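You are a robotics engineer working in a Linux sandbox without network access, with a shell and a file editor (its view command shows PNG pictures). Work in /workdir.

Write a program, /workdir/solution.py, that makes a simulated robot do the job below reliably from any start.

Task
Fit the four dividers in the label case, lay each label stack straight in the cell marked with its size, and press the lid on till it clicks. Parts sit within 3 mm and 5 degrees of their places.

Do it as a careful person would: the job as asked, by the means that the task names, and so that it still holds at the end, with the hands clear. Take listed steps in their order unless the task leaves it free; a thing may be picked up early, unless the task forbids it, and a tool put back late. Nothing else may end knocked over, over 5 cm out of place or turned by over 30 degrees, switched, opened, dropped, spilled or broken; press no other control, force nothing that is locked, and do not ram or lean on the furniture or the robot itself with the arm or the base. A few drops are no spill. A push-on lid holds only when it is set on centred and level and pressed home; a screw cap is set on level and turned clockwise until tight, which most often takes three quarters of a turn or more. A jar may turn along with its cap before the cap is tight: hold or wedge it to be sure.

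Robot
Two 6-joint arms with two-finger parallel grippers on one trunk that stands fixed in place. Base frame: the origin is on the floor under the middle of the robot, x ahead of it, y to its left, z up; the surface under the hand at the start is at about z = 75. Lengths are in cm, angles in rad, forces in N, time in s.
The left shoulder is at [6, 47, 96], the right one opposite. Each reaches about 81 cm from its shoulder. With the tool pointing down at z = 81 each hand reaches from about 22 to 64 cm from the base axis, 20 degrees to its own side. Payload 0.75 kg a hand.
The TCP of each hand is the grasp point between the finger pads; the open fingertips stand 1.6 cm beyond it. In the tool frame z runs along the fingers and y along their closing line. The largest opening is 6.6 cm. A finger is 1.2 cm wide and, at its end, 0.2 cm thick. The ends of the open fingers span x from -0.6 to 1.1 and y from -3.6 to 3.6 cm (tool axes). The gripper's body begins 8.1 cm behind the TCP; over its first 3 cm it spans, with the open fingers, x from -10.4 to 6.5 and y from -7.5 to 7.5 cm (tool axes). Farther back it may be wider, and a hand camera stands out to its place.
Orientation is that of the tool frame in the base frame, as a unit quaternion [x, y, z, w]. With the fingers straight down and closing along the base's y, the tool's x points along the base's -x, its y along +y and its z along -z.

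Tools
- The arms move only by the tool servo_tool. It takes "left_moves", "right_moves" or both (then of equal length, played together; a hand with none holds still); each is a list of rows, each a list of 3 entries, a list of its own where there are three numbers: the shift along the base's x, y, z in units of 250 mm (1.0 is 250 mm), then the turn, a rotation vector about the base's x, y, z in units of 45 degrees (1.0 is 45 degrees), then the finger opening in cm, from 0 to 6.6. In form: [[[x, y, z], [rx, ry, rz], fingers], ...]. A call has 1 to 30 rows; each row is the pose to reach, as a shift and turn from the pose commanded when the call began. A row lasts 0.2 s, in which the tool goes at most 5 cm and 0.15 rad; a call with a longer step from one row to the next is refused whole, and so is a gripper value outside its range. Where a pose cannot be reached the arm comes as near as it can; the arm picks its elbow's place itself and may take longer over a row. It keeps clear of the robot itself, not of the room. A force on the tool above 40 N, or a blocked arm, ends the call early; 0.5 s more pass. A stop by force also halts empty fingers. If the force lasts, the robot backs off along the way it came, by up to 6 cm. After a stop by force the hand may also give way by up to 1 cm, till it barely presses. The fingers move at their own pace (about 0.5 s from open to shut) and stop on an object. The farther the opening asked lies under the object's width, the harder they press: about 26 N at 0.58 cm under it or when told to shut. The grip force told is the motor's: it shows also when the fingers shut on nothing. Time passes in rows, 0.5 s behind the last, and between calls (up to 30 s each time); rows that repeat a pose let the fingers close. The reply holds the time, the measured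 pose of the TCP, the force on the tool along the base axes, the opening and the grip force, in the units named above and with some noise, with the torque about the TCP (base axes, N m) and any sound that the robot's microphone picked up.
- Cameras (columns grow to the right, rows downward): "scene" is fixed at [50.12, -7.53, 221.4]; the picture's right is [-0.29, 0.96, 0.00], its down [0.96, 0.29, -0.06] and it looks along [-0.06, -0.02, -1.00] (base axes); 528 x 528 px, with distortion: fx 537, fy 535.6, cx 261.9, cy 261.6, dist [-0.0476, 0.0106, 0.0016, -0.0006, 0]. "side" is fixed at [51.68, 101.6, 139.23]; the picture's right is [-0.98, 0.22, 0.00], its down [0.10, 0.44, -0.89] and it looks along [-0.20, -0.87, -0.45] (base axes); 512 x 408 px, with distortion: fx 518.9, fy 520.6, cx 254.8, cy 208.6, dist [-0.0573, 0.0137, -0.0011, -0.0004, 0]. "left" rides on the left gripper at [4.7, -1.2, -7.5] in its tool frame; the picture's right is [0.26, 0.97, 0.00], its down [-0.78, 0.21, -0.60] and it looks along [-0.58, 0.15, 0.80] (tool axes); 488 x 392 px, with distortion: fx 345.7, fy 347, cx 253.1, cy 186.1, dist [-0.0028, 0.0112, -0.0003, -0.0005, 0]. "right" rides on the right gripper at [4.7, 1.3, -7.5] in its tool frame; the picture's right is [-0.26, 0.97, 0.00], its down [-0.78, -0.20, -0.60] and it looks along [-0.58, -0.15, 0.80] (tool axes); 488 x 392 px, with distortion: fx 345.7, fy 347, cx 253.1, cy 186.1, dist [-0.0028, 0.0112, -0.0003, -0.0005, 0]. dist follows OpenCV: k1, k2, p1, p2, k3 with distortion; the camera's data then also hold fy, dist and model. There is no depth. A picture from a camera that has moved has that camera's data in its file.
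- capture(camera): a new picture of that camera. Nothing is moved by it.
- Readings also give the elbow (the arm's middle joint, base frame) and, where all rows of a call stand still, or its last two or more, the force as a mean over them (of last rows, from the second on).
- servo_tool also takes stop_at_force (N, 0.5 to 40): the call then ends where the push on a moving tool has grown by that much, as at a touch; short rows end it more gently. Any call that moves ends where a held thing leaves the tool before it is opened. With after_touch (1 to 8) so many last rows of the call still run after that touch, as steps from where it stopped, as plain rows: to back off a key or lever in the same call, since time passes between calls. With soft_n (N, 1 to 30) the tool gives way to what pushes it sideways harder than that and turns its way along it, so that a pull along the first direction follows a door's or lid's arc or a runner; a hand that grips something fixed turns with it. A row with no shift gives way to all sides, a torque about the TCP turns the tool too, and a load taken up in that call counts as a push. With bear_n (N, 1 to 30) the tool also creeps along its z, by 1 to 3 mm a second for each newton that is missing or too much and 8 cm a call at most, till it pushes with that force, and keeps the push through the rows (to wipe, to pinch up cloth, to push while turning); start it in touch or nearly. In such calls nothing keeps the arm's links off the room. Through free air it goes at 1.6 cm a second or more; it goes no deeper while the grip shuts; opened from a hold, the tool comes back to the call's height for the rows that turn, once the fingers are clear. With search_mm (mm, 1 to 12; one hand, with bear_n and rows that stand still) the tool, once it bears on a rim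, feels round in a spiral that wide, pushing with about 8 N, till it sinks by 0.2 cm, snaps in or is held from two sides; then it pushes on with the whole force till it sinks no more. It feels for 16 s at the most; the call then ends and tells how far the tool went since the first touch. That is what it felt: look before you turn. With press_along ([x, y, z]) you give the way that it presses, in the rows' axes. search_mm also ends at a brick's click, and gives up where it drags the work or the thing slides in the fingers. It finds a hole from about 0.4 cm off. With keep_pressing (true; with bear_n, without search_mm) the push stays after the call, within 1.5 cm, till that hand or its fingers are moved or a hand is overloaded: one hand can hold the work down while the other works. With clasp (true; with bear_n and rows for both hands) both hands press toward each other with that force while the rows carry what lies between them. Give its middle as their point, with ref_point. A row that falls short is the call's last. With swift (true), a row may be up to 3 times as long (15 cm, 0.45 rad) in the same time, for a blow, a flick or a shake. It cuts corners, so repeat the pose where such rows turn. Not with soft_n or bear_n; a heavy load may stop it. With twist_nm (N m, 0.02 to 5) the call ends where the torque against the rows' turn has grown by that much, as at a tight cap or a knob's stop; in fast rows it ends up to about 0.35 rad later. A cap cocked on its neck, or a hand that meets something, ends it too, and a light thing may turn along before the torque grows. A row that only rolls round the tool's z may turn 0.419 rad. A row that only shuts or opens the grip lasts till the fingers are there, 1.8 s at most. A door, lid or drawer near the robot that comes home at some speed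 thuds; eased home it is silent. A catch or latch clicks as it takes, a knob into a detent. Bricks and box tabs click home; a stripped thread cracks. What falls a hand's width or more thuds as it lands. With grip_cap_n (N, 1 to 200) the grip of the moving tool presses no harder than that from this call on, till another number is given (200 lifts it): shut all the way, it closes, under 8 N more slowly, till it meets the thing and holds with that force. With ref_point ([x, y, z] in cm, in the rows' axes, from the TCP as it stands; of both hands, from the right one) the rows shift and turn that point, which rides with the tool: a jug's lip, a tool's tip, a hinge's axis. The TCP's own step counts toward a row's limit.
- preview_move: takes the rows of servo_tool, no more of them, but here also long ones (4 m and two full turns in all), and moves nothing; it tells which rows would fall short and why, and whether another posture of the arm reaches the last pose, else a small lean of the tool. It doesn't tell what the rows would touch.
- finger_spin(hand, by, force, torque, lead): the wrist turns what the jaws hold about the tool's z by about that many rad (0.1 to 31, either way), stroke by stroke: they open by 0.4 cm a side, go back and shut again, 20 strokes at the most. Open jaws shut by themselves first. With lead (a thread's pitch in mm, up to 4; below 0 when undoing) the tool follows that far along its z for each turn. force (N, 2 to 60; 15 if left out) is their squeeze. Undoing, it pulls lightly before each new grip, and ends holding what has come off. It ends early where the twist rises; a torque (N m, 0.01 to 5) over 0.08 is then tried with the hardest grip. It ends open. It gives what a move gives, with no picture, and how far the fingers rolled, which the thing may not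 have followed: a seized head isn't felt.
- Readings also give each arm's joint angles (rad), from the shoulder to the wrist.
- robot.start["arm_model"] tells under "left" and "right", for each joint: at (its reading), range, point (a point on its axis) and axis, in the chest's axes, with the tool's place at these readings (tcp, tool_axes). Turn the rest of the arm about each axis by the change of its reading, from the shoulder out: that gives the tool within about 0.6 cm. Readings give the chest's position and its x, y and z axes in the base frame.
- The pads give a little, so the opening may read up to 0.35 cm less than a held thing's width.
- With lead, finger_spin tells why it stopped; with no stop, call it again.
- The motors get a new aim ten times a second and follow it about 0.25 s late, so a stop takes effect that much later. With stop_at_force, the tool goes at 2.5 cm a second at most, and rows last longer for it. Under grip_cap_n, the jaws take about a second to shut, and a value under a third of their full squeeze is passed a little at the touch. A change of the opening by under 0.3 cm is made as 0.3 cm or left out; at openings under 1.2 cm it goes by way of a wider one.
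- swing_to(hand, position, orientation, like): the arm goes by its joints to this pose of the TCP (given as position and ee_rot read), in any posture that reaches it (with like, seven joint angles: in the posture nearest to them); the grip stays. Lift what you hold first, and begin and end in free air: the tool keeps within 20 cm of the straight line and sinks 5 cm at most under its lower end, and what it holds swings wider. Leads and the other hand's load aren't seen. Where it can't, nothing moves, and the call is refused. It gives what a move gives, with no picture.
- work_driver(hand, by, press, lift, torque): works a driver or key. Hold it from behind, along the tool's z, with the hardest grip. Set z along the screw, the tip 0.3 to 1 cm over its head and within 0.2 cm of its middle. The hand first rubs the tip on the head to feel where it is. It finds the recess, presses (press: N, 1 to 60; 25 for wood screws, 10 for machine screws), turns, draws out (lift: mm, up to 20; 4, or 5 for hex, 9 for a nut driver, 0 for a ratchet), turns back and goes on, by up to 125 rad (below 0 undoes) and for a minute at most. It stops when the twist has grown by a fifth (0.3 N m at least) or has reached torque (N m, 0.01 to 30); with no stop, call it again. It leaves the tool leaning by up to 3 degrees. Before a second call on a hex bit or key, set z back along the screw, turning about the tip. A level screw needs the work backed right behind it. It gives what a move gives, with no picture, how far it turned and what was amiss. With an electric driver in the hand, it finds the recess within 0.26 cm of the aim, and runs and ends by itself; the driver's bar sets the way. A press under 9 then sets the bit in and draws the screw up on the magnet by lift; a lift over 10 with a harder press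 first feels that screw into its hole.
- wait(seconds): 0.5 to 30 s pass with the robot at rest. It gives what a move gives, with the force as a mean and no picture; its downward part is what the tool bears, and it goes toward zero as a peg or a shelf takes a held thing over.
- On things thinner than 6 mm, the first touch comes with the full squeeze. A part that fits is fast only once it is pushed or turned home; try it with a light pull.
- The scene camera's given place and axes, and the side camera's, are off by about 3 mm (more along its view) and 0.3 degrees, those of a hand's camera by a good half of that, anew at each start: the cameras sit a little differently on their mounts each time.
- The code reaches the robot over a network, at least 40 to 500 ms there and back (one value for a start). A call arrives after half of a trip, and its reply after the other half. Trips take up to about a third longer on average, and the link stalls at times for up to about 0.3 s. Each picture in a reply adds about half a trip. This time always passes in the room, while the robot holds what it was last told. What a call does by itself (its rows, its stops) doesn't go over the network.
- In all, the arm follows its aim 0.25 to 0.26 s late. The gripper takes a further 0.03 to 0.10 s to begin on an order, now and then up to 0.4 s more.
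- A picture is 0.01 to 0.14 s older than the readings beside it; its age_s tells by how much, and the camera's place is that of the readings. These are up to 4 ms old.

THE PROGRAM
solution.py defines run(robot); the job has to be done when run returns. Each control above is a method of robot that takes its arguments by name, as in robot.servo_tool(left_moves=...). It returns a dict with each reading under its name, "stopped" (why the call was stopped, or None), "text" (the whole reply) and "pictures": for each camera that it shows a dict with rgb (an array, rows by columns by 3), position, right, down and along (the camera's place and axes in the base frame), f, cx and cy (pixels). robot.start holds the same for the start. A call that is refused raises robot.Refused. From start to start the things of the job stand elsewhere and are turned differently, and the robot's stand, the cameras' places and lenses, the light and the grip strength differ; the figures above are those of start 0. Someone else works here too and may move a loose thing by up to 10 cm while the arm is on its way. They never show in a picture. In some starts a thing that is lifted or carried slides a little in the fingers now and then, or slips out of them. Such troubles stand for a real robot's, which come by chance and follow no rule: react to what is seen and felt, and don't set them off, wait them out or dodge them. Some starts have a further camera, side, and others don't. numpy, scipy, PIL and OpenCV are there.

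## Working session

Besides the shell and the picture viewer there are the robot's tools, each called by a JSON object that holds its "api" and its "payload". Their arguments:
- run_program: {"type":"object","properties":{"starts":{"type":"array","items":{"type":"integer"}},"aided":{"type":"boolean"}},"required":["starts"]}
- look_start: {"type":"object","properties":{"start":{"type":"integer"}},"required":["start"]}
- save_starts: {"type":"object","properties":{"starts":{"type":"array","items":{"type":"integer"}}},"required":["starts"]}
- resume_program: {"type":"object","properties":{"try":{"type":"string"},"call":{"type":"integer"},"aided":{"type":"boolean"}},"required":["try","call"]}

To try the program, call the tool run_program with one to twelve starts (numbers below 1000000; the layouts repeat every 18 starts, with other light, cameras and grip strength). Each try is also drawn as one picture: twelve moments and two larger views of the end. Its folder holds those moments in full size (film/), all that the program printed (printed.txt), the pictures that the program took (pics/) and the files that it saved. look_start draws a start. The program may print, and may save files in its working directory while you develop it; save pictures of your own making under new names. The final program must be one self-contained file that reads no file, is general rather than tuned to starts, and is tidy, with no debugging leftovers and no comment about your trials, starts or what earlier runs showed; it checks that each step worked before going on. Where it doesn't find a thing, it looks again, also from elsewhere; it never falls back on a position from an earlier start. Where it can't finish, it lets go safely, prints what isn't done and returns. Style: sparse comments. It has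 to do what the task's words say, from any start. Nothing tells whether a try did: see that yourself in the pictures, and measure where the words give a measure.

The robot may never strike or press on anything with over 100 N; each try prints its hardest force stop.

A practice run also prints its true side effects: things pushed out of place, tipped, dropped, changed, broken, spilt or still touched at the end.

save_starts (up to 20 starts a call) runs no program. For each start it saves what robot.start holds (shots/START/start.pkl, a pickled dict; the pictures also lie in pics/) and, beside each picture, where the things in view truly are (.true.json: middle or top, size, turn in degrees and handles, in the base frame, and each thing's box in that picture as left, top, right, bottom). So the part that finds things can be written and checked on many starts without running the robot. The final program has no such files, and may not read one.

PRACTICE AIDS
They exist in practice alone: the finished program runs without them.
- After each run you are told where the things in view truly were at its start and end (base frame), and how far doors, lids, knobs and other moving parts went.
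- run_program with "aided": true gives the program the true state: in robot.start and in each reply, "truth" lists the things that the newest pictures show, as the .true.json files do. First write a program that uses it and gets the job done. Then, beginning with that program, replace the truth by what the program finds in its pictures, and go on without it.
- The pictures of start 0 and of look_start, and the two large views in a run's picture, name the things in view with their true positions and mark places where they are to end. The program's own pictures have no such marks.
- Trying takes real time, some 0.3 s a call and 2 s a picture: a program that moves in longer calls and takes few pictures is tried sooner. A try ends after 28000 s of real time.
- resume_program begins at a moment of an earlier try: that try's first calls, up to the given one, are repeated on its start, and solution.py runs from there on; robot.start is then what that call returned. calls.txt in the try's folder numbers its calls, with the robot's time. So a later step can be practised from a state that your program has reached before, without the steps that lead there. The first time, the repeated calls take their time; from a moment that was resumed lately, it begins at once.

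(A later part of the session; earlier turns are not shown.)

```bash
cd /workdir; for s in 196:57:124 196:177:235 199:117:190 112:107:180; do IFS=: read a b c <<<$s; echo "## $a"; sed -n "/^c$b ==/,/^c$c ==/p" runs/017_start$a/log.txt | grep -v "^  t[0-9]\|  fit\|trim" | cut -c1-130 | head -50; done
```

```text
## 196
c57 == long divider 0
  slide 0.0 [17.96 17.83 18.54 19.22 20.1  20.73 19.57 19.16 18.92 19.01 20.35]
  slide 0.0 [11.33 11.78 12.24 12.78 13.46 14.64 13.7  13.78 13.06 11.1  10.07]
  pick true-est [0.02 0.13]
  held [  1.18   1.05   5.99  -0.84 -11.33   0.49] true [1.06 0.99 4.2 ] 0 12
  rest [ 0.03  0.06  0.05  0.21  0.28 -0.33]
  gauged [ 1.08  1.06  1.37  0.23 -8.8  -0.31] true [0.96 0.98 0.  ] 0 9
  pushed [-0.11  0.03  2.79  0.28 -2.53  0.47] true [-0.17  0.04  2.4 ] 1 3
  case went -0.25
  level [-0.06  0.01  2.11  0.08 -0.42  0.06] true [-0.07  0.04  2.  ] 0 1
  down [-0.18  0.2   0.36  0.64  0.36 -0.09] [1.4 0.4 1.6]
long divider: it sticks above its place
  (trouble at call 89 )
c89 == long divider 1
case 0.86 [ 50. -11.] -3.0
rack 0.93 [ 52.5  -41.75] 0.0
  held [ 1.05  0.82  4.82 -1.33 -9.71 -0.13] true [0.89 0.79 3.3 ] 0 10
  rest [-0.01 -0.12 -0.01  0.18  0.6   0.27]
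  gauged [ 1.04  0.88  1.37  0.15 -8.8   0.29] true [0.89 0.79 0.  ] 0 9
  pushed [-0.07  0.03  2.71  0.19 -1.94  0.76] true [-0.03  0.04  2.4 ] 1 2
  case went -0.39
  level [-0.07 -0.02  2.2   0.19  0.12  0.28] true [-0.12  0.04  2.2 ] 0 0
  down [-0.16  0.13  0.    0.48  0.48 -0.08] [-4.  -1.7  4.7]
c119 == short divider 0
  slide 0.0 [2.88 3.53 3.71 4.18 4.5  5.11 4.29 3.61 3.1  2.82 2.59]
short divider: the short divider is not where it was
  (trouble at call 124 )
c124 == short divider 1
## 196
c177 == short divider 0
  slide -1.4 [2.57 2.35 2.19 2.26 2.36 2.54 2.53 2.49 2.59 2.73 2.72]
  slide -1.4 [3.17 2.59 2.28 2.38 2.57 2.61 2.74 2.69 2.79 2.85 2.74]
  pick true-est [ 2.81 -0.  ]
  held [ 1.15  0.8   5.71 -1.15 -3.19  0.18] true [3.88 0.88 5.4 ] 0 3
  rest [-0.03  0.   -0.   -0.08 -0.39 -0.  ]
  gauged [ 1.11  1.    2.22 -0.08 -3.37 -0.  ] true [3.77 1.08 1.9 ] 0 4
  pushed [-0.52  0.15  2.46 -0.19 -2.84  0.15] true [2.2  0.23 2.2 ] 0 3
  case went 0.02
  pushed [-0.55  0.17  2.49 -0.28 -2.71  0.1 ] true [1.7  0.21 2.2 ] 0 3
  case went -0.04
  pushed [-0.6   0.1   2.61 -0.11 -2.68  0.11] true [1.2  0.09 2.3 ] 0 3
  case went 0.03
  pushed [-0.51  0.04  2.57 -0.15 -2.71  0.3 ] true [0.7  0.07 2.2 ] 0 3
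  case went 0.01
  pushed [-0.47  0.07  2.57 -0.2  -2.76  0.38] true [0.3  0.06 2.2 ] 0 3
  case went 0.02
  pushed [-0.42 -0.04  2.58 -0.15 -2.78  0.39] true [-0.09 -0.06  2.2 ] 0 3
  case went -0.03
short divider: it does not meet the wall
  (trouble at call 208 )
c208 == short divider 1
case 0.87 [ 49.25 -10.25] -3.0
  held [ 0.74  0.84  4.86 -1.53 -2.75 -1.49] true [0.78 0.88 4.5 ] -1 3
  rest [ 0.02  0.09 -0.01  0.15 -0.17  0.07]
  gauged [ 1.16  1.09  2.23  0.15 -3.37  0.08] true [1.17 1.09 1.7 ] 0 4
  pushed [-0.06  0.07  2.66  0.19 -2.85  0.37] true [-0.1   0.04  2.2 ] 0 3
  case went -0.37
  level [-0.    0.09  2.23  0.02 -0.11 -0.11] true [-0.05  0.14  2.2 ] 0 0
  down [ 0.04  0.13  1.4   0.15 -0.42  0.18] [-0.7 -0.1 11.8]
short divider: it sticks above its place
  (trouble at call 235 )
c235 == short divider 2
## 199
c117 == short divider 0
  slide -1.4 [2.89 2.95 2.43 2.46 2.64 2.67 2.58 2.5  2.78 3.01 2.86]
  slide 0.1 [2.11 2.25 2.06 2.18 2.09 2.2  2.31 2.27 2.21 2.16 1.98]
  pick true-est [1.1  0.27]
  held [ 0.98  0.93  5.28 -0.78 -2.65 -0.11] true [2.16 0.91 4.9 ] 0 3
  rest [ 0.07 -0.05  0.07  0.21 -0.58 -0.23]
  gauged [ 1.2   0.95  2.23  0.21 -3.37 -0.22] true [2.36 0.91 1.8 ] 0 4
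  pushed [-0.51  0.15  2.66  0.1  -2.53  0.22] true [0.65 0.14 2.4 ] 0 3
  case went -0.0
  pushed [-0.49  0.15  2.67  0.11 -2.51  0.29] true [0.25 0.15 2.3 ] 0 3
  case went 0.0
  pushed [-0.38  0.11  2.72  0.17 -2.52  0.2 ] true [-0.15  0.15  2.4 ] 0 3
  case went -0.05
  pushed [-0.07  0.1   2.78  0.15 -2.64  0.15] true [-0.1   0.05  2.4 ] 1 3
  case went -0.19
  level [-0.06  0.1   2.36  0.09 -0.06 -0.07] true [0.   0.05 2.3 ] 0 0
  down [ 0.26  0.3   0.81  0.58 -0.85 -0.06] [-4.2 -4.7  9.2]
short divider: it sticks above its place
  (trouble at call 158 )
c158 == short divider 1
case 0.76 [42.25 -5.25] 0.0
  held [ 0.88  0.63  5.02 -1.33 -3.23 -0.18] true [0.9  0.75 4.6 ] 0 2
  rest [ 0.09  0.1   0.15  0.6  -0.55  0.09]
  gauged [ 1.23  1.1   2.23  0.59 -3.37  0.11] true [1.2  1.15 1.8 ] 0 4
  pushed [-0.07 -0.1   2.68 -0.13 -2.66  0.37] true [-0.1  -0.05  2.3 ] 0 3
  case went -0.24
  level [-0.02 -0.16  2.25 -0.27 -0.21  0.33] true [-0.04 -0.15  2.2 ] 1 1
  down [ 0.15  0.04  0.65  0.15 -0.66 -0.03] [-1.9 -0.5  9.8]
short divider: it sticks above its place
  (trouble at call 190 )
c190 == short divider 2
## 112
c107 == short divider 0
  slide 0.0 [3.9  4.46 4.29 4.85 6.01 6.61 5.02 4.32 3.72 3.29 2.9 ]
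  slide 0.1 [2.13 2.26 2.49 2.52 2.54 2.76 2.58 2.38 2.16 2.01 1.9 ]
  pick true-est [0.14 0.81]
  held [ 1.22 -1.18  5.67 -0.6  -3.56 -0.09] true [ 1.01 -1.13  5.2 ] 0 4
  rest [-0.06 -0.05 -0.05  0.47 -0.85  0.11]
  gauged [ 1.08 -1.05  2.22  0.47 -3.37  0.13] true [ 0.9  -1.05  1.7 ] 0 4
  pushed [ 0.13 -0.12  2.53 -0.03 -2.65 -0.28] true [-0.1  -0.14  2.1 ] 0 3
  case went -0.27
  level [ 0.13  0.1   2.54 -0.15 -0.34  0.09] true [0.22 0.18 2.4 ] -1 1
  down [ 0.32  0.05  1.93  0.34 -0.46 -0.2 ] [-5.6 -6.   5.2]
short divider: it sticks above its place
  (trouble at call 139 )
c139 == short divider 1
case 0.82 [ 51.  -13.5] -6.0
rack 0.81 [ 50.5  -43.75] -1.5
  held [ 0.72 -1.51  4.84 -1.34 -2.71  0.63] true [ 0.64 -1.47  3.9 ] 1 8
  rest [ 0.04 -0.01 -0.04  0.24 -0.42  0.25]
  gauged [ 1.18 -1.01  2.23  0.23 -3.37  0.25] true [ 1.09 -1.02  1.8 ] 0 4
  pushed [-0.05 -0.12  2.52 -0.22 -2.63 -0.93] true [-0.05 -0.14  2.1 ] -2 3
  case went -0.27
  level [-0.03 -0.14  2.13 -0.04 -0.11 -0.33] true [-0.05 -0.14  2.1 ] -1 0
  down [ 0.08  0.1   0.01  0.33 -0.15  0.14] [-6.7 -6.   8. ]
c172 == short divider 0
  slide 0.0 [3.94 4.63 3.82 4.04 4.37 5.53 3.83 3.12 2.75 2.59 2.56]
short divider: the short divider is not where it was
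  (trouble at call 176 )
c176 == short divider 1
case 0.82 [ 50.75 -13.25] -6.0
rack 0.82 [ 50.5  -43.75] -1.5
  slide 0.0 [3.23 4.14 3.17 3.4  3.73 4.67 3.32 2.68 2.41 2.37 2.48]
  slide 0.2 [2.26 2.31 2.19 2.3  2.31 2.4  2.31 2.2  2.11 2.06 2.01]
  pick true-est [-0.38  0.85]
  held [ 1.24  0.78  5.75 -0.89 -3.35  0.32] true [0.39 0.88 5.3 ] 0 4
  rest [ 0.07  0.2  -0.02  0.24 -0.14 -0.11]
  gauged [ 1.2   1.2   2.23  0.24 -3.37 -0.1 ] true [0.36 1.27 1.7 ] 0 4
  pushed [ 0.72  0.49  2.75 -0.13 -2.63  0.07] true [-0.18  0.52  2.4 ] -1 3
  case went -1.09
  level [-0.05 -0.03  2.52 -0.05 -0.22 -0.28] true [0.02 0.04 2.5 ] 0 0
  down [-0.09 -0.15 -0.01 -0.27 -0.07 -0.15] [-1.8 -1.8  5.3]
c219 == XL 0
  pick true-est [-0.67  0.69]
  rel [0.08 0.37 6.04 1.42 0.12 0.38] true [0.03 0.34 6.  ] 0 0
  rel [-0.02  0.09  3.23  0.44 -0.15 -0.14] true [-0.04  0.03  3.1 ] 0 1
  down [ 0.03  0.02  0.1   0.12  0.   -0.3 ] -0.03
placed [ 0.04  0.02  0.   -0.    0.   -0.13] true [-0.04  0.03  0.  ] 0 0
c245 == S 0
  pick true-est [-0.53  0.71]
  pick true-est [-0.61  0.66]
  rel [ 0.15  0.1   6.05  1.14  0.14 -0.3 ] true [0.08 0.08 5.9 ] 0 1
```

```bash
cd /workdir; sed -n "/^c107 ==/,/^c139 ==/p" runs/017_start112/log.txt | sed -n '/gauged/,/down/p' | cut -c1-150; echo; sed -n "/^c414 ==/,/^c470 ==/p" runs/017_start112/log.txt | grep -v "  fit\| l n" | cut -c1-150 | sed -n '10,62p'
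```

```text
  gauged [ 1.08 -1.05  2.22  0.47 -3.37  0.13] true [ 0.9  -1.05  1.7 ] 0 4
  t172 c124 r n7 [ 51.4 -10.5  79.8] err [-1.8 -1.1 -2.5] [ 0.2  0.1 -0.3] F [-5. -6.  0.] g 0.21  
  t172 c125 r n1 [ 51.5 -10.3  80.1] err [-0.1  0.4  0.5] [-0.1  0.1  0. ] F [-3. -4.  1.] g 0.21  
  t174 c126 r n5 [ 50.7 -10.4  79.9] err [ 3.5 -2.  -1.1] [0.  0.  0.2] F [ 8.  6. -3.] g 0.21  
  fit33 r case n137 share 0.98 rms 0.25 sur 2 hue 1.00 
  pushed [ 0.13 -0.12  2.53 -0.03 -2.65 -0.28] true [-0.1  -0.14  2.1 ] 0 3
  case went -0.27
    trim 1 [-0.02] 0.06
  t177 c129 r n5 [ 50.9 -10.2  80. ] err [1.9 1.2 3.8] [-0.2 -0.4  0.3] F [-5. -7.  3.] g 0.21  
  fit34 r case n126 share 1.00 rms 0.22 sur 1 hue 1.00 
  level [ 0.13  0.1   2.54 -0.15 -0.34  0.09] true [0.22 0.18 2.4 ] -1 1
    trim 2 [-0.07] -0.08
  t181 c133 r n6 [ 51.1 -10.2  79.7] err [3.3 0.4 5.1] [ 0.2 -0.6  0.1] F [2. 2. 6.] g 0.21  
    trim 1 [0.08] -0.05
    trim 1 [0.03] -0.48
    trim 1 [0.09] 0.67
  t187 c139 r n3 [ 51.1 -10.3  79.4] err [3.1 0.1 6.2] [ 0.3 -0.5 -0.2] F [-6. -6.  5.] g 0.21  
  down [ 0.32  0.05  1.93  0.34 -0.46 -0.2 ] [-5.6 -6.   5.2]

  t565 c435 r n5 [42.6  2.9 81.2] err [ 0.9  1.8 -2.5] [0.1 0.1 0.2] F [ 1.  2. -3.] g 2.66  
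  t567 c436 r n8 [ 55.  -15.   84.2] err [2.4 1.7 2.3] [ 0.3  0.2 -0.2] F [ 8.  5. -2.] g 2.66  
  rel [ 0.1   0.15  6.05 -4.35  0.59 -0.69] true [0.1  0.25 5.7 ] 0 0
  t569 c438 r n6 [ 54.5 -15.4  81.1] err [-2.9 -0.6  0.4] [-0.1  0.1 -0.3] F [3. 1. 0.] g 2.66  
  t570 c439 r n2 [ 54.7 -15.2  81.2] err [-0.3  0.9  1.9] [ 0.4 -0.1  0.3] F [-5. -2.  1.] g 2.66  
  rel [-0.05  0.23  3.78  0.89 -0.02  0.17] true [-0.09  0.12  2.6 ] 1 5
  t573 c441 r n5 [ 54.7 -15.5  78.6] err [-1.1 -1.3  0.2] [ 0.  0. -0.] F [-2. -2.  3.] g 2.66  
  t574 c442 r n3 [ 55.  -15.3  78.4] err [2.4 1.6 6.6] [ 0.6 -0.7 -0. ] F [-6. -4.  7.] g 2.66  
  t575 c443 r n1 [ 55.  -15.2  78.4] err [2.7 1.8 6.5] [ 0.6 -0.7 -0.2] F [-4. -2.  9.] g 2.66  
  t576 c444 r n2 [ 55.1 -15.2  78.4] err [2.8 1.8 6.3] [ 0.7 -0.6 -0.2] F [ 3.  0. 12.] g 2.66  
  t577 c445 r n1 [ 55.  -15.3  78.4] err [2.2 1.4 6.2] [ 0.5 -0.5 -0.3] F [-1.  1. 12.] g 2.66  
  down [ 0.23  0.18  0.9   0.56 -0.4  -0.27] 0.27
M: something is in its way
  (trouble at call 445 )
c445 == M 1
  t578 c446 r n6 [ 54.4 -15.6  80.7] err [ -6.1  -3.4 -17.1] [-1.5  1.6  0.7] F [ 1.  1. -4.] g 2.66  
  t583 c447 r n19 [ 12.6 -22.1 101.4] err [ 6.2  2.1 16.6] [ 1.  -1.6  0.5] F [ 1.  4. -0.] g 2.66  
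case 0.76 [ 50.   -13.75] -6.0
4XL 0.72 [48.25 21.  ] 12.0
XXL 0.67 [54.75 21.5 ] 6.0
  t588 c449 r n15 [ 54.3 -15.9  81.3] err [ -5.8  -4.  -16.7] [-0.7  2.  -0.2] F [-3. -2.  1.] g 2.66  
  rel [-0.54 -0.63  3.75 -0.94  1.91  0.35] true [-0.5  -0.72  2.8 ] 1 2
  t590 c451 r n2 [ 54.9 -15.1  80.7] err [0.2 2.9 2.4] [-0.  -0.4  0.1] F [ 1. -0.  2.] g 2.66  
  t590 c452 r n1 [ 54.8 -15.3  80.5] err [-0.6  1.1  0.4] [ 0.  -0.3  0.2] F [1. 0. 2.] g 2.66  
  rel [-0.07  0.3   2.51 10.89 -0.11  0.45] true [-0.06 -0.07  2.1 ] 1 0
  t592 c454 r n3 [ 54.9 -14.9  79.4] err [-0.2  1.4  0.4] [ 0.3 -0.2  0.3] F [-7. -4.  1.] g 2.66  
  t593 c455 r n2 [ 55.  -14.9  78.9] err [1.4 1.5 5.1] [ 0.3 -0.4  0.2] F [1. 0. 5.] g 2.66  
  t594 c456 r n1 [ 55.  -15.1  78.7] err [ 1.4 -0.1  3.2] [ 0.1 -0.4 -0.1] F [3. 0. 7.] g 2.66  
  t595 c457 r n2 [ 55.1 -15.1  78.6] err [ 1.5 -0.7  2.3] [-0.1 -0.4 -0.2] F [-4. -2.  6.] g 2.66  
  t596 c458 r n1 [ 55.1 -15.2  78.5] err [ 1.5 -1.5  1.1] [ 0.1  0.2 -0. ] F [-7. -4.  5.] g 2.66  
  t597 c459 r n2 [ 55.1 -15.2  78.4] err [ 1.7 -1.2  1.2] [ 0.1  0.2 -0.2] F [ 3. -1. 13.] g 2.66  
  down [ 0.18 -0.1   0.15  0.12  0.23 -0.19] 0.03
  t598 c460 r n1 [ 54.9 -15.1  78.1] err [0. 0. 0.] [0. 0. 0.] F [2. 0. 5.] g 3.04  
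  t600 c461 r n5 [ 54.7 -15.1  80.3] err [-2.3  0.1 -7.5] [-0.2  0.8  0. ] F [ 3.  2. -2.] g 3.04  
  t601 c462 r n1 [ 54.8 -15.1  83.2] err [ 1.   0.5 -1.9] [-0.3 -0.3  0.1] F [ 0.  1. -3.] g 6.54  
placed [-0.29 -0.27  0.   -0.   -0.01 -1.17] true [-0.26 -0.28  0.  ] -2 0
M: it lies askew
  (trouble at call 463 )
c463 == M 2
  t605 c464 r n16 [ 12.5 -22.2 101.3] err [ 4.6  1.  15.8] [ 0.8 -1.1  0.4] F [0. 3. 2.] g 6.54  
case 0.77 [ 50.25 -13.75] -6.0
4XL 0.72 [48.25 21.  ] 12.0
XXL 0.67 [54.75 21.5 ] 6.0
  t610 c466 r n15 [ 54.8 -15.6  83.4] err [ -0.9  -3.2 -13. ] [-0.5  0.9 -0.3] F [2. 0. 3.] g 6.54  
  t611 c468 r n2 [ 54.5 -14.8  81.1] err [-3.9  2.5 -0.5] [-0.   0.4  0.2] F [2. 0. 2.] g 6.54  
  pick true-est [-0.13  0.86]
  t612 c470 r n1 [ 54.8 -15.2  80.3] err [-0.7 -0.7 -0.4] [-0.   0.1  0.1] F [-0.  0.  2.] g 3.25  
  t613 c471 r n2 [ 54.8 -15.2  78.7] err [-0.7 -1.2  0.5] [ 0.1  0.  -0.3] F [2. 1. 1.] g 3.25  
  t614 c472 r n1 [ 54.8 -15.2  78.6] err [0. 0. 0.] [0. 0. 0.] F [ 2. -1.  4.] g 2.66  
  t616 c473 r n5 [ 54.8 -15.2  81.3] err [-0.   0.4 -3.5] [-0.5  0.2  0.1] F [ 1.  1. -3.] g 2.66  
  t616 c474 r n1 [ 55.2 -14.9  84. ] err [ 0.2  0.9 -0.5] [ 0.3 -0.1 -0.1] F [ 1. -0. -3.] g 2.66  
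  rel [ 0.03  0.1   5.44  1.06 -0.03 -0.18] true [0.12 0.05 5.4 ] -1 0
  t618 c476 r n4 [ 55.2 -14.9  82. ] err [0.9 0.4 3.7] [ 0.6 -0.2  0.2] F [ 1. -0.  2.] g 2.66  
```

```bash
cd /workdir; sed -n "/^c117 ==/,/^c158 ==/p" runs/017_start199/log.txt | grep "  fit" | head -6;  sed -n "/^c8 ==/,/^c53 ==/p" runs/017_start131/log.txt | grep "  fit" | head -14; cat sheet.py | head -20
```

```text
  fit33 r short n100 share 0.40 rms 0.51 sur 5 hue 1.00 
  fit34 r short n114 share 0.35 rms 0.53 sur 0 hue 1.00 FAIL
  fit35 r short n114 share 0.38 rms 0.57 sur 1 hue 1.00 
  fit36 r short n98 share 0.21 rms 0.63 sur 0 hue 1.00 FAIL
  fit37 r short n97 share 0.61 rms 0.37 sur 1 hue 1.00 
  fit38 r short n96 share 0.55 rms 0.34 sur 0 hue 1.00 
  fit9 r finge n57 share 0.98 rms 0.20 sur 1 hue 1.00 
  fit10 r case n201 share 0.99 rms 0.30 sur 2 hue 1.00 
  fit11 r case n176 share 0.97 rms 0.33 sur 0 hue 1.00 
  fit12 r case n231 share 0.99 rms 0.29 sur 1 hue 1.00 
  fit13 r long +3 n336 share 0.68 rms 0.37 sur 4 hue 1.00 
  fit14 r long +3 n339 share 0.67 rms 0.32 sur 0 hue 1.00 
  fit15 r long +3 n263 share 0.46 rms 0.30 sur 0 hue 1.00 
  fit16 r case n167 share 1.00 rms 0.19 sur 0 hue 1.00 
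  fit17 r case n99 share 1.00 rms 0.13 sur 2 hue 1.00 
  fit18 r case n119 share 1.00 rms 0.14 sur 1 hue 1.00 
  fit19 r case n98 share 1.00 rms 0.16 sur 1 hue 1.00 
  fit20 r case n114 share 1.00 rms 0.13 sur 0 hue 1.00 
  fit21 r case n116 share 1.00 rms 0.16 sur 0 hue 1.00 
  fit22 r case n110 share 1.00 rms 0.14 sur 0 hue 1.00 
import sys, cv2, numpy as np
def sheet(files, out, cols=3, scale=1.0, gamma=1.0):
    ims=[]
    for f in files:
        im=cv2.imread(f) if isinstance(f,str) else f
        if gamma!=1: im=((im/255.)**gamma*255).astype(np.uint8)
        im=cv2.resize(im,None,fx=scale,fy=scale,interpolation=cv2.INTER_CUBIC if scale>=1 else cv2.INTER_AREA)
        if isinstance(f,str): cv2.putText(im,f.split('/')[-1][:-4],(3,14),0,0.45,(0,255,255),1)
        ims.append(im)
    H=max(i.shape[0] for i in ims); W=max(i.shape[1] for i in ims)
    rows=(len(ims)+cols-1)//cols
    g=np.zeros((rows*H,cols*W,3),np.uint8)
    for k,i in enumerate(ims): g[k//cols*H:k//cols*H+i.shape[0],k%cols*W:k%cols*W+i.shape[1]]=i
    cv2.imwrite(out,g)
if __name__=='__main__':
    sheet(sys.argv[4:],sys.argv[1],int(sys.argv[2]),float(sys.argv[3]))
```

```bash
cd /workdir; python sheet.py viz/a.png 2 0.75 runs/017_start199/fits/033.jpg runs/017_start199/fits/035.jpg runs/017_start131/fits/013.jpg runs/017_start131/fits/014.jpg
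```

```text
(no output)
```

View /workdir/viz/a.png

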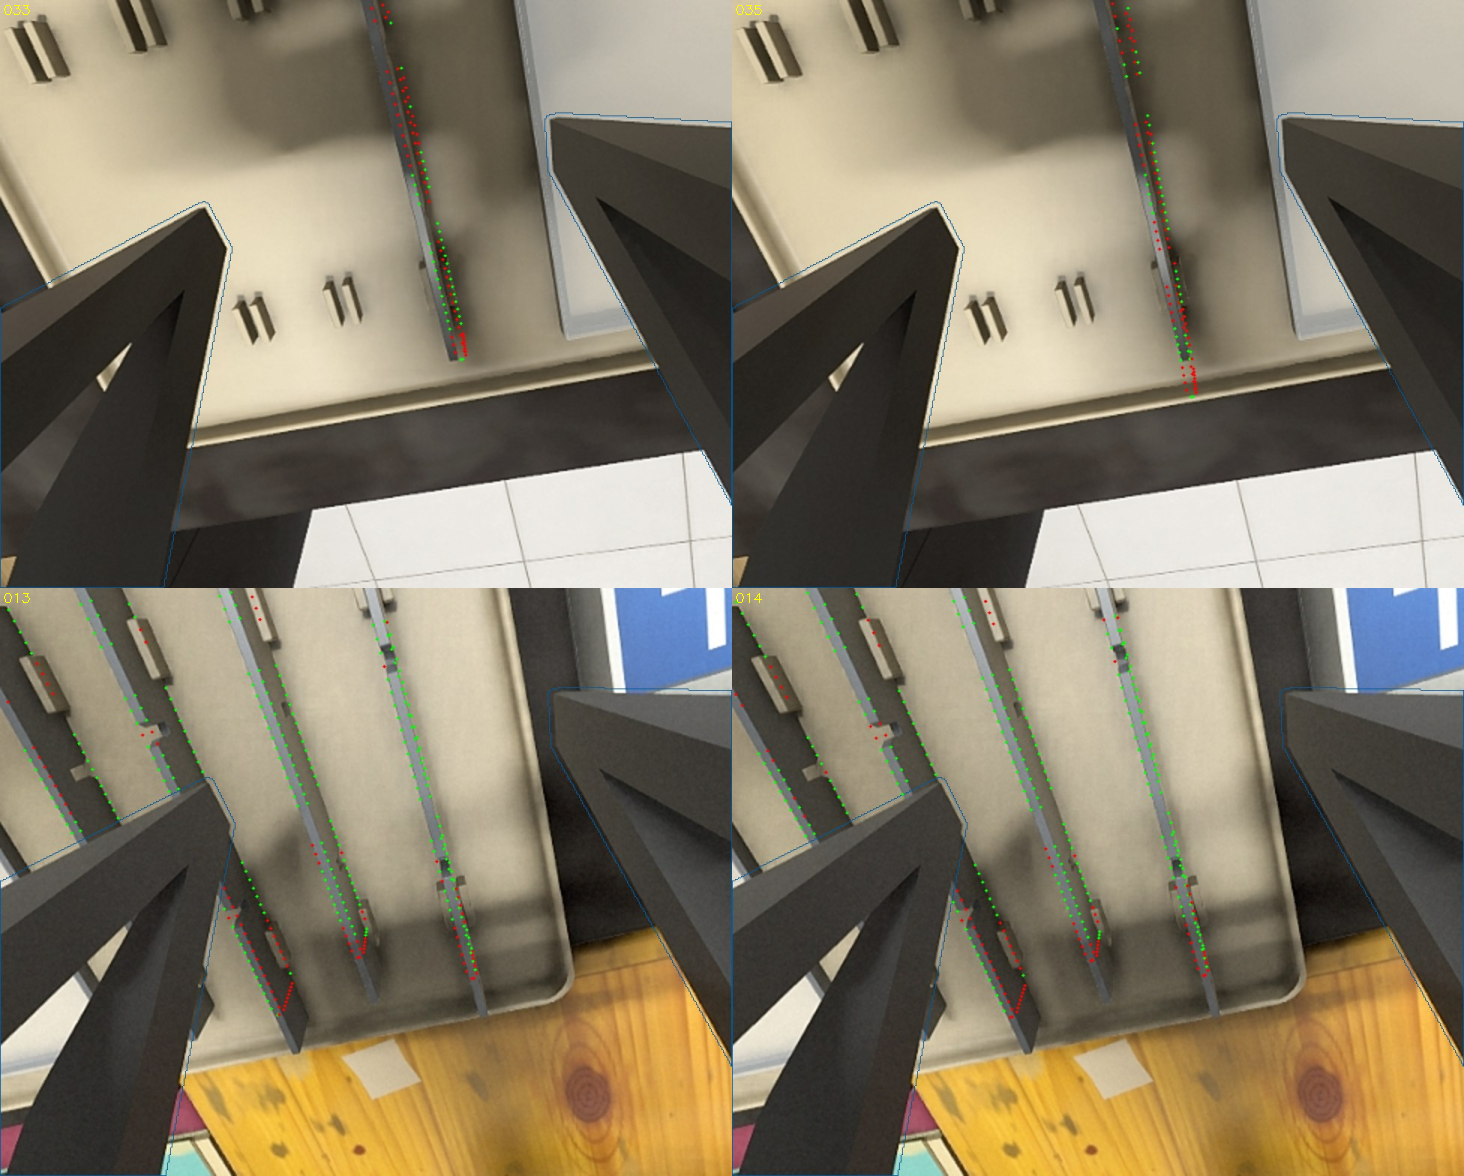

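```bash
cd /workdir && cat src/a_base.py src/b_see.py
```

```text
"""Fits the dividers, the label stacks and the lid of the label case. Lengths in cm."""
import contextlib
import itertools

import cv2
import numpy as np
from scipy.spatial.transform import Rotation

X, Y, Z = np.eye(3)
NONE = np.zeros(3)
DEG = np.pi / 180
SIGNS = (-1, 1)
YAWS = np.arange(-30, 31, 3) * DEG

TABLE = 75.0
TRAY_FLOOR = TABLE + 0.4
CASE = np.array([15.6, 18.6, 3.0])
WALL, CASE_FLOOR, DEPTH = 0.3, 0.4, 2.6
PITCH = np.array([5.1, 6.1])
STACK = np.array([2.7, 4.8, 2.3])
BAND = 3.2
LONG, SHORT, THICK, HIGH = 17.9, 14.9, 0.3, 2.0
RACK_PITCH = 3.5
RACK, TRAY = np.array([20.0, 38.0]), np.array([20.0, 26.0])
LID = np.array([16.3, 19.3, 0.8])
HANDLE = np.array([1.35, 4.85, 3.22])
LID_SEAT = 2.38

# size: colour of its band and mark, and its cell
SIZES = {
    'L': ((45, 90, 185), (1, -1)), 'M': ((50, 140, 65), (1, 0)), 'S': ((235, 205, 45), (1, 1)),
    'XXXL': ((115, 65, 165), (0, -1)), 'XXL': ((230, 125, 40), (0, 0)), 'XL': ((205, 50, 48), (0, 1)),
    '6XL': ((230, 230, 230), (-1, -1)), '5XL': ((55, 160, 165), (-1, 0)), '4XL': ((235, 160, 190), (-1, 1)),
}
DARK, SLATE, GREY, PALE, WHITE = (50, 50, 52), (90, 96, 108), (130, 132, 135), (185, 190, 190), (215, 220, 222)
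BEIGE, SAND, BROWN, MILKY = (175, 168, 145), (160, 141, 103), (120, 101, 73), (150, 156, 168)


class Trouble(Exception):
    """A step did not work out."""


# ---------------------------------------------------------------- geometry

def turn(vector):
    return Rotation.from_rotvec(vector).as_matrix()


def pose(position=NONE, rotation=np.eye(3)):
    T = np.eye(4)
    T[:3, :3], T[:3, 3] = rotation, position
    return T


def flat(x, y, z, yaw=0.0):
    return pose((x, y, z), turn(Z * yaw))


def yaw_of(T):
    return np.arctan2(T[1, 0], T[0, 0])


def inv(T):
    return pose(-T[:3, :3].T @ T[:3, 3], T[:3, :3].T)


def apply(T, points):
    return np.asarray(points, float) @ T[:3, :3].T + T[:3, 3]


def twist(x):
    return pose(x[:3], turn(x[3:]))


def shifted(T, x):
    """T moved by x[:3] and turned about its own origin by x[3:], both in the outer axes."""
    return pose(T[:3, 3] + x[:3], turn(x[3:]) @ T[:3, :3])


def raised(T, height):
    return pose(Z * height) @ T


def diff(A, B):
    return np.r_[A[:3, 3] - B[:3, 3], Rotation.from_matrix(A[:3, :3] @ B[:3, :3].T).as_rotvec()]


def spread(shift, angle):
    return np.r_[np.ones(3) * shift, np.ones(3) * angle * DEG]


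def on_table(shift, angle):
    return np.array([shift, shift, 0.02, 0.1 * DEG, 0.1 * DEG, angle * DEG])


# ---------------------------------------------------------------- shapes

def edge(a, b, out, inner, outer, seen=NONE, unseen=NONE):
    """Points on an edge that shows while the face `seen` looks at the eye and the face `unseen` does not."""
    a, b = np.array(a, float), np.array(b, float)
    length = np.linalg.norm(b - a)
    count = int(np.clip(length / 0.2, 2, 8 + length * 1.5))
    return [np.r_[a + (b - a) * (k + 0.5) / count, (b - a) / length, out, inner, outer, seen, unseen, count ** -0.6]
            for k in range(count)]


def frame(centre, size, inner, outer, sign=1):
    """The four edges of a level rectangle."""
    rows = []
    for (u, v), s in itertools.product(((X, Y), (Y, X)), SIGNS):
        middle, half = centre + s * u * (u[:2] @ size[:2]) / 2, v * (v[:2] @ size[:2] / 2 - 0.15)
        rows += edge(middle - half, middle + half, s * sign * u, inner, outer)
    return rows


def outline(box, colour, ground, skip=lambda u, v: False):
    """The edges of a box that can be its silhouette."""
    centre, size = box
    rows = []
    for (i, j), s, t in itertools.product(itertools.permutations(range(3), 2), SIGNS, SIGNS):
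        u, v, w = s * np.eye(3)[i], t * np.eye(3)[j], np.eye(3)[3 - i - j]
        middle, half = centre + (u + v) * size / 2, w * np.maximum(size / 2 - 0.12, size / 5)
        if not skip(u, v):
            rows += edge(middle - half, middle + half, u + v, colour, ground, u, v)
    return rows


def block(x, y, bottom, size):
    return np.array([x, y, bottom + size[2] / 2]), np.array(size, float)


class Shape:
    """Edges for the hand cameras, boxes that hide things, and a sketch from above for the scene camera."""

    def __init__(self, edges, boxes=(), sketch=()):
        rows = np.array(edges)
        self.point, self.along, self.out, self.inner, self.outer, self.seen, self.unseen = np.hsplit(rows[:, :21], 7)
        self.weight, self.boxes, self.sketch = rows[:, 21], boxes, sketch


def case_shape():
    edges = frame(Z * CASE[2], CASE, WHITE, DARK) + frame(Z * CASE[2], CASE - 2 * WALL, WHITE, GREY, -1)
    edges += outline(block(0, 0, 0, CASE), GREY, DARK, lambda u, v: u[2] + v[2] > 0)
    sketch = [(0, 0, *CASE[:2], PALE)]
    for colour, cell in SIZES.values():
        x, y = PITCH * cell
        edges += frame(np.array([x, y, CASE_FLOOR + 0.07]), (3.59, 4.59), GREY if min(colour) > 150 else colour, PALE)
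        sketch.append((x, y, 3.6, 4.6, colour))
    boxes = []
    for s in SIGNS:
        boxes += [block(s * (CASE[0] - WALL) / 2, 0, 0, (WALL, CASE[1], CASE[2])),
                  block(0, s * (CASE[1] - WALL) / 2, 0, (CASE[0], WALL, CASE[2]))]
        for t in SIGNS:
            boxes += [block(s * 7.3, t * PITCH[1] / 2, CASE_FLOOR, (0.4, 0.9, 1.9)),
                      block(s * PITCH[0] / 2, t * 8.8, CASE_FLOOR, (0.9, 0.4, 1.9))]
    return Shape(edges, boxes, sketch)


def stack_shape(colour):
    width, length, height = STACK
    end = (length - BAND) / 2
    edges = outline(block(0, 0, 0, (width, BAND, height)), colour, GREY, lambda u, v: u[1] or v[1] or u[2] + v[2] < 1)
    for s in SIGNS:
        edges += outline(block(0, s * (length - end) / 2, 0, (width - 0.06, end, height - 0.03)), DARK, GREY,
                         lambda u, v: s * (u[1] + v[1]) < 0 or u[2] + v[2] < 0)
        y = s * BAND / 2
        edges += edge((-1.2, y, height), (1.2, y, height), s * Y, colour, DARK, Z)
        for t in SIGNS:
            edges += edge((t * width / 2, y, 0.8), (t * width / 2, y, height - 0.2), s * Y, colour, DARK, t * X)
    sketch = [(0, 0, width + 2.4, length + 2, GREY), (0, 0, width, length, DARK), (0, 0, width, BAND, colour)]
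    return Shape(edges, [block(0, 0, 0, STACK)], sketch)


def band_shape(colour):
    """A stack in the shade of a cell, where only the top of its band stands out."""
    return Shape(frame(Z * STACK[2], (STACK[0], BAND), colour, 0.3 * np.array(colour)), [block(0, 0, 0, STACK)])


def divider_shape(length):
    box = block(0, 0, 0, (length, THICK, HIGH))
    edges = outline(box, DARK, BEIGE, lambda u, v: not (u[0] or v[0]))
    notch, half = PITCH[1] / 2 if length == LONG else PITCH[0] / 2, length / 2 - 0.15
    for (a, b), s in itertools.product(((-half, -notch - 0.5), (0.5 - notch, notch - 0.5), (notch + 0.5, half)), SIGNS):
        y = s * THICK / 2
        edges += edge((a, y, HIGH), (b, y, HIGH), s * Y + Z, SLATE, SAND, Z, s * Y)
        edges += edge((a, y, HIGH), (b, y, HIGH), s * Y - Z, SLATE, BROWN, Z, -s * Y)
        edges += edge((a, y, 0), (b, y, 0), s * Y - Z, DARK, BEIGE, s * Y, -Z)
    return Shape(edges, [box])


def lid_shape(ground):
    cap = block(0, 0, 0, LID)
    handle = block(0, 0, LID[2], HANDLE - Z * LID[2])
    edges = outline(handle, DARK, PALE) + outline(cap, DARK, GREY, lambda u, v: v[2] >= 0)
    for u, s in itertools.product((X, Y), SIGNS):
        middle, half = (s * u / 2 + Z) * LID, (X + Y - u) * (LID / 2 - 0.4)
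        edges += edge(middle - half, middle + half, s * u - Z, MILKY, DARK, Z, -s * u)
        edges += edge(middle - half, middle + half, s * u + Z, MILKY, ground, Z, s * u)
    return Shape(edges, [cap, handle], [(0, 0, 11, 14, PALE), (0, 0, *HANDLE[:2], SLATE)])


def fingers_shape(gap):
    edges = []
    for s in SIGNS:
        front, back = np.array([0.79, s * gap / 2, 1.75]), np.array([-0.19, s * (gap / 2 - 0.01), 1.74])
        outer, rise, fall = front + s * 0.175 * Y, np.array([0.199, s * 0.441, -1]), np.array([-0.365, s * 0.101, -1])
        edges += edge(front + 0.15 * (back - front), front + 0.85 * (back - front), -s * Y, DARK, PALE)
        edges += edge(outer + 0.2 * rise, outer + 3 * rise, (1, s * 0.5, 0.5), DARK, PALE)
        edges += edge(back + 0.2 * fall, back + 4 * fall, -s * Y, DARK, PALE)
    return Shape(edges)


def finger_hulls(gap):
    hulls = []
    for s in SIGNS:
        hulls.append([(x + dx * d, s * (gap / 2 + y + dy * d), 1.75 - d)
                      for d in (0, 7.5) for x, dx in ((0.79, 0.2), (-0.19, -0.365)) for y, dy in ((0, 0.1), (0.18, 0.44))])
        hulls.append([(x, s * (gap / 2 + y), z)
                      for x, z in ((2.25, -3.85), (2.8, -4.4), (3.1, -6.5), (0, -6.5), (0, -4)) for y in (0.58, 3.4)])
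    return hulls


BODY_HULLS = [list(itertools.product(*ranges)) for ranges in (
    ((-3.5, 3.5), (-7.5, 7.5), (-12, -6)), ((-10.4, 6.5), (-2.8, 2.8), (-14, -7.5)), ((-4, 4), (-4, 4), (-24, -10)))]


# ---------------------------------------------------------------- pictures

def sample(image, uv):
    grid = uv.reshape(len(uv), -1, 2).astype(np.float32)
    values = cv2.remap(image, grid, None, cv2.INTER_LINEAR, borderMode=cv2.BORDER_REPLICATE)
    return values.reshape(uv.shape[:-1] + image.shape[2:])


def tone(rgb):
    return np.log(np.asarray(rgb, np.float32) + 20)


def channels(rgb):
    """Lightness and two axes of hue."""
    return tone(rgb) @ np.float32([[0.33, 1, 0.55], [0.33, -1, 0.55], [0.33, 0, -1.1]])


def unit(v):
    return v / (np.linalg.norm(v, axis=-1, keepdims=True) + 1e-9)


class View:
    def __init__(self, picture, camera=None):
        self.camera, self.rgb = camera, picture['rgb'].astype(np.float32)
        self.focal = np.array([picture['f'], picture.get('fy', picture['f'])])
        self.centre, self.dist = np.array([picture['cx'], picture['cy']]), picture.get('dist', np.zeros(5))
        self.told = pose(picture['position'], np.stack([picture['right'], picture['down'], picture['along']], 1))
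        self.sharp = cv2.GaussianBlur(self.rgb, (0, 0), 0.6)
        self.soft = tone(cv2.GaussianBlur(self.rgb, (0, 0), 1.2))
        self.mask = np.zeros(self.rgb.shape[:2], np.uint8)

    def eye(self):
        return self.camera.pose if self.camera else self.told

    def project(self, points):
        p = apply(inv(self.eye()), points)
        x, y = np.moveaxis(p[..., :2] / np.maximum(p[..., 2:], 0.5), -1, 0)
        r = np.minimum(x * x + y * y, 2)
        k1, k2, p1, p2, k3 = self.dist
        gain = 1 + r * (k1 + r * (k2 + r * k3))
        bent = [x * gain + 2 * p1 * x * y + p2 * (r + 2 * x * x), y * gain + p1 * (r + 2 * y * y) + 2 * p2 * x * y]
        return np.stack(bent, -1) * self.focal + self.centre

    def cover(self, T, hulls):
        for hull in hulls:
            points = apply(T, hull)
            if apply(inv(self.eye()), points)[:, 2].max() > 1:
                corners = cv2.convexHull(np.round(self.project(points)).astype(np.int32))
                cv2.fillConvexPoly(self.mask, corners, 1)
                cv2.polylines(self.mask, [corners], True, 1, 6)

    def free(self, uv):
        height, width = self.mask.shape
        u, v = np.moveaxis(np.round(uv).astype(int), -1, 0)
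        inside = (u >= 2) & (u < width - 2) & (v >= 2) & (v < height - 2)
        return inside & (self.mask[np.clip(v, 0, height - 1), np.clip(u, 0, width - 1)] == 0)

    def find_edges(self, uv, normal, contrast, reach):
        """Offset along the normal, and trust, of the nearest step in colour of the expected kind."""
        s = np.arange(-reach - 1.5, reach + 1.6, 0.5)
        across = np.array([-1.5, 0, 1.5])[:, None] * (normal[:, ::-1] * (-1, 1))[:, None, None]
        points = uv[:, None, None] + s[:, None, None] * normal[:, None, None] + across
        level = (sample(self.sharp, points).mean(2) * unit(contrast)[:, None]).sum(2)
        slope = (level[:, 2:] - level[:, :-2]) * self.free(points[:, 1:-1, 1])
        before, here, after, s = slope[:, :-2], slope[:, 1:-1], slope[:, 2:], s[2:-2]
        merit = (here >= before) * (here > after) * np.sqrt(np.maximum(here, 0)) * np.exp(-0.6 * (s / reach) ** 2)
        best = np.arange(len(uv)), merit.argmax(1)
        a, b, c = before[best], here[best], after[best]
        offset = s[best[1]] + 0.5 * np.clip(0.5 * (a - c) / np.minimum(a - 2 * b + c, -1e-6), -1, 1)
        return offset, (merit[best] > 0) * np.clip((b - 2.5) / 8, 0, 1)

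    def match(self, uv, normal, contrast, weight, reach):
        """Score and shift at which the edges lie best on the picture."""
        line = np.arange(-reach, reach + 1, 2)
        shifts = np.stack(np.meshgrid(line, line), -1).reshape(-1, 2)
        at = uv[:, None] + shifts
        step = sample(self.soft, at + 2 * normal[:, None]) - sample(self.soft, at - 2 * normal[:, None])
        along = np.maximum((step * unit(contrast)[:, None]).sum(2), 0)
        alike = along / (np.linalg.norm(step, axis=2) + 0.03)
        strong = np.minimum(along / (0.5 * np.linalg.norm(contrast, axis=1)[:, None]), 1)
        score = weight @ (strong * alike ** 4 * self.free(at)) * (1 - 0.15 * (shifts ** 2).sum(1) / reach ** 2)
        return score.max(), shifts[score.argmax()]


class Plan:
    """A picture from above as a map of the table at one height."""
    ORIGIN, EXTENT, SCALE = np.array([15.0, -85.0]), (62, 140), 4

    def __init__(self, view, height):
        x, y = np.indices(np.multiply(self.EXTENT, self.SCALE)) / self.SCALE + self.ORIGIN[:, None, None]
        self.xy = np.stack([x, y], -1)
        uv = view.project(np.stack([x, y, np.full_like(x, height)], -1))
        self.rgb, self.shown = sample(view.sharp, uv), view.free(uv)
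        self.map = channels(self.rgb)

    def scores(self, sketch, yaws):
        """For each place, how well the sketch fits there and at which yaw."""
        half = np.max([(abs(x) + w / 2, abs(y) + h / 2) for x, y, w, h, _ in sketch], 0)
        rows, cols = np.int32(half * self.SCALE)
        grid = np.moveaxis(np.mgrid[-rows:rows + 1, -cols:cols + 1], 0, -1) / self.SCALE
        padded = cv2.copyMakeBorder(self.map, rows, rows, cols, cols, cv2.BORDER_REPLICATE)
        scores = []
        for yaw in yaws:
            local = grid @ turn(Z * yaw)[:2, :2]
            image = np.ones(grid.shape[:2] + (3,)) * sketch[0][4]
            for x, y, w, h, colour in sketch:
                inside = np.clip((np.array([w, h]) / 2 - abs(local - (x, y))) * self.SCALE + 0.5, 0, 1)
                image += inside.prod(2)[..., None] * (colour - image)
            pattern = channels(cv2.GaussianBlur(image, (0, 0), 0.9))
            scores.append(cv2.matchTemplate(padded, pattern, cv2.TM_CCOEFF_NORMED))
        return np.max(scores, 0) * self.shown, np.asarray(yaws)[np.argmax(scores, 0)]

    def plain(self, size):
        """Where the ground is pale and not strongly coloured."""
        mean = cv2.blur(self.rgb, (size * self.SCALE,) * 2)
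        return (mean.min(2) > 0.6 * mean.max(2)) & (mean.mean(2) > 0.5 * np.percentile(self.rgb.mean(2), 97))

    def inside(self, T, size):
        return (abs((self.xy - T[:2, 3]) @ T[:2, :2]) < size[:2] / 2).all(2)

    def best(self, score, yaw):
        at = np.unravel_index(score.argmax(), score.shape)
        return score[at], self.xy[at], yaw[at]
```

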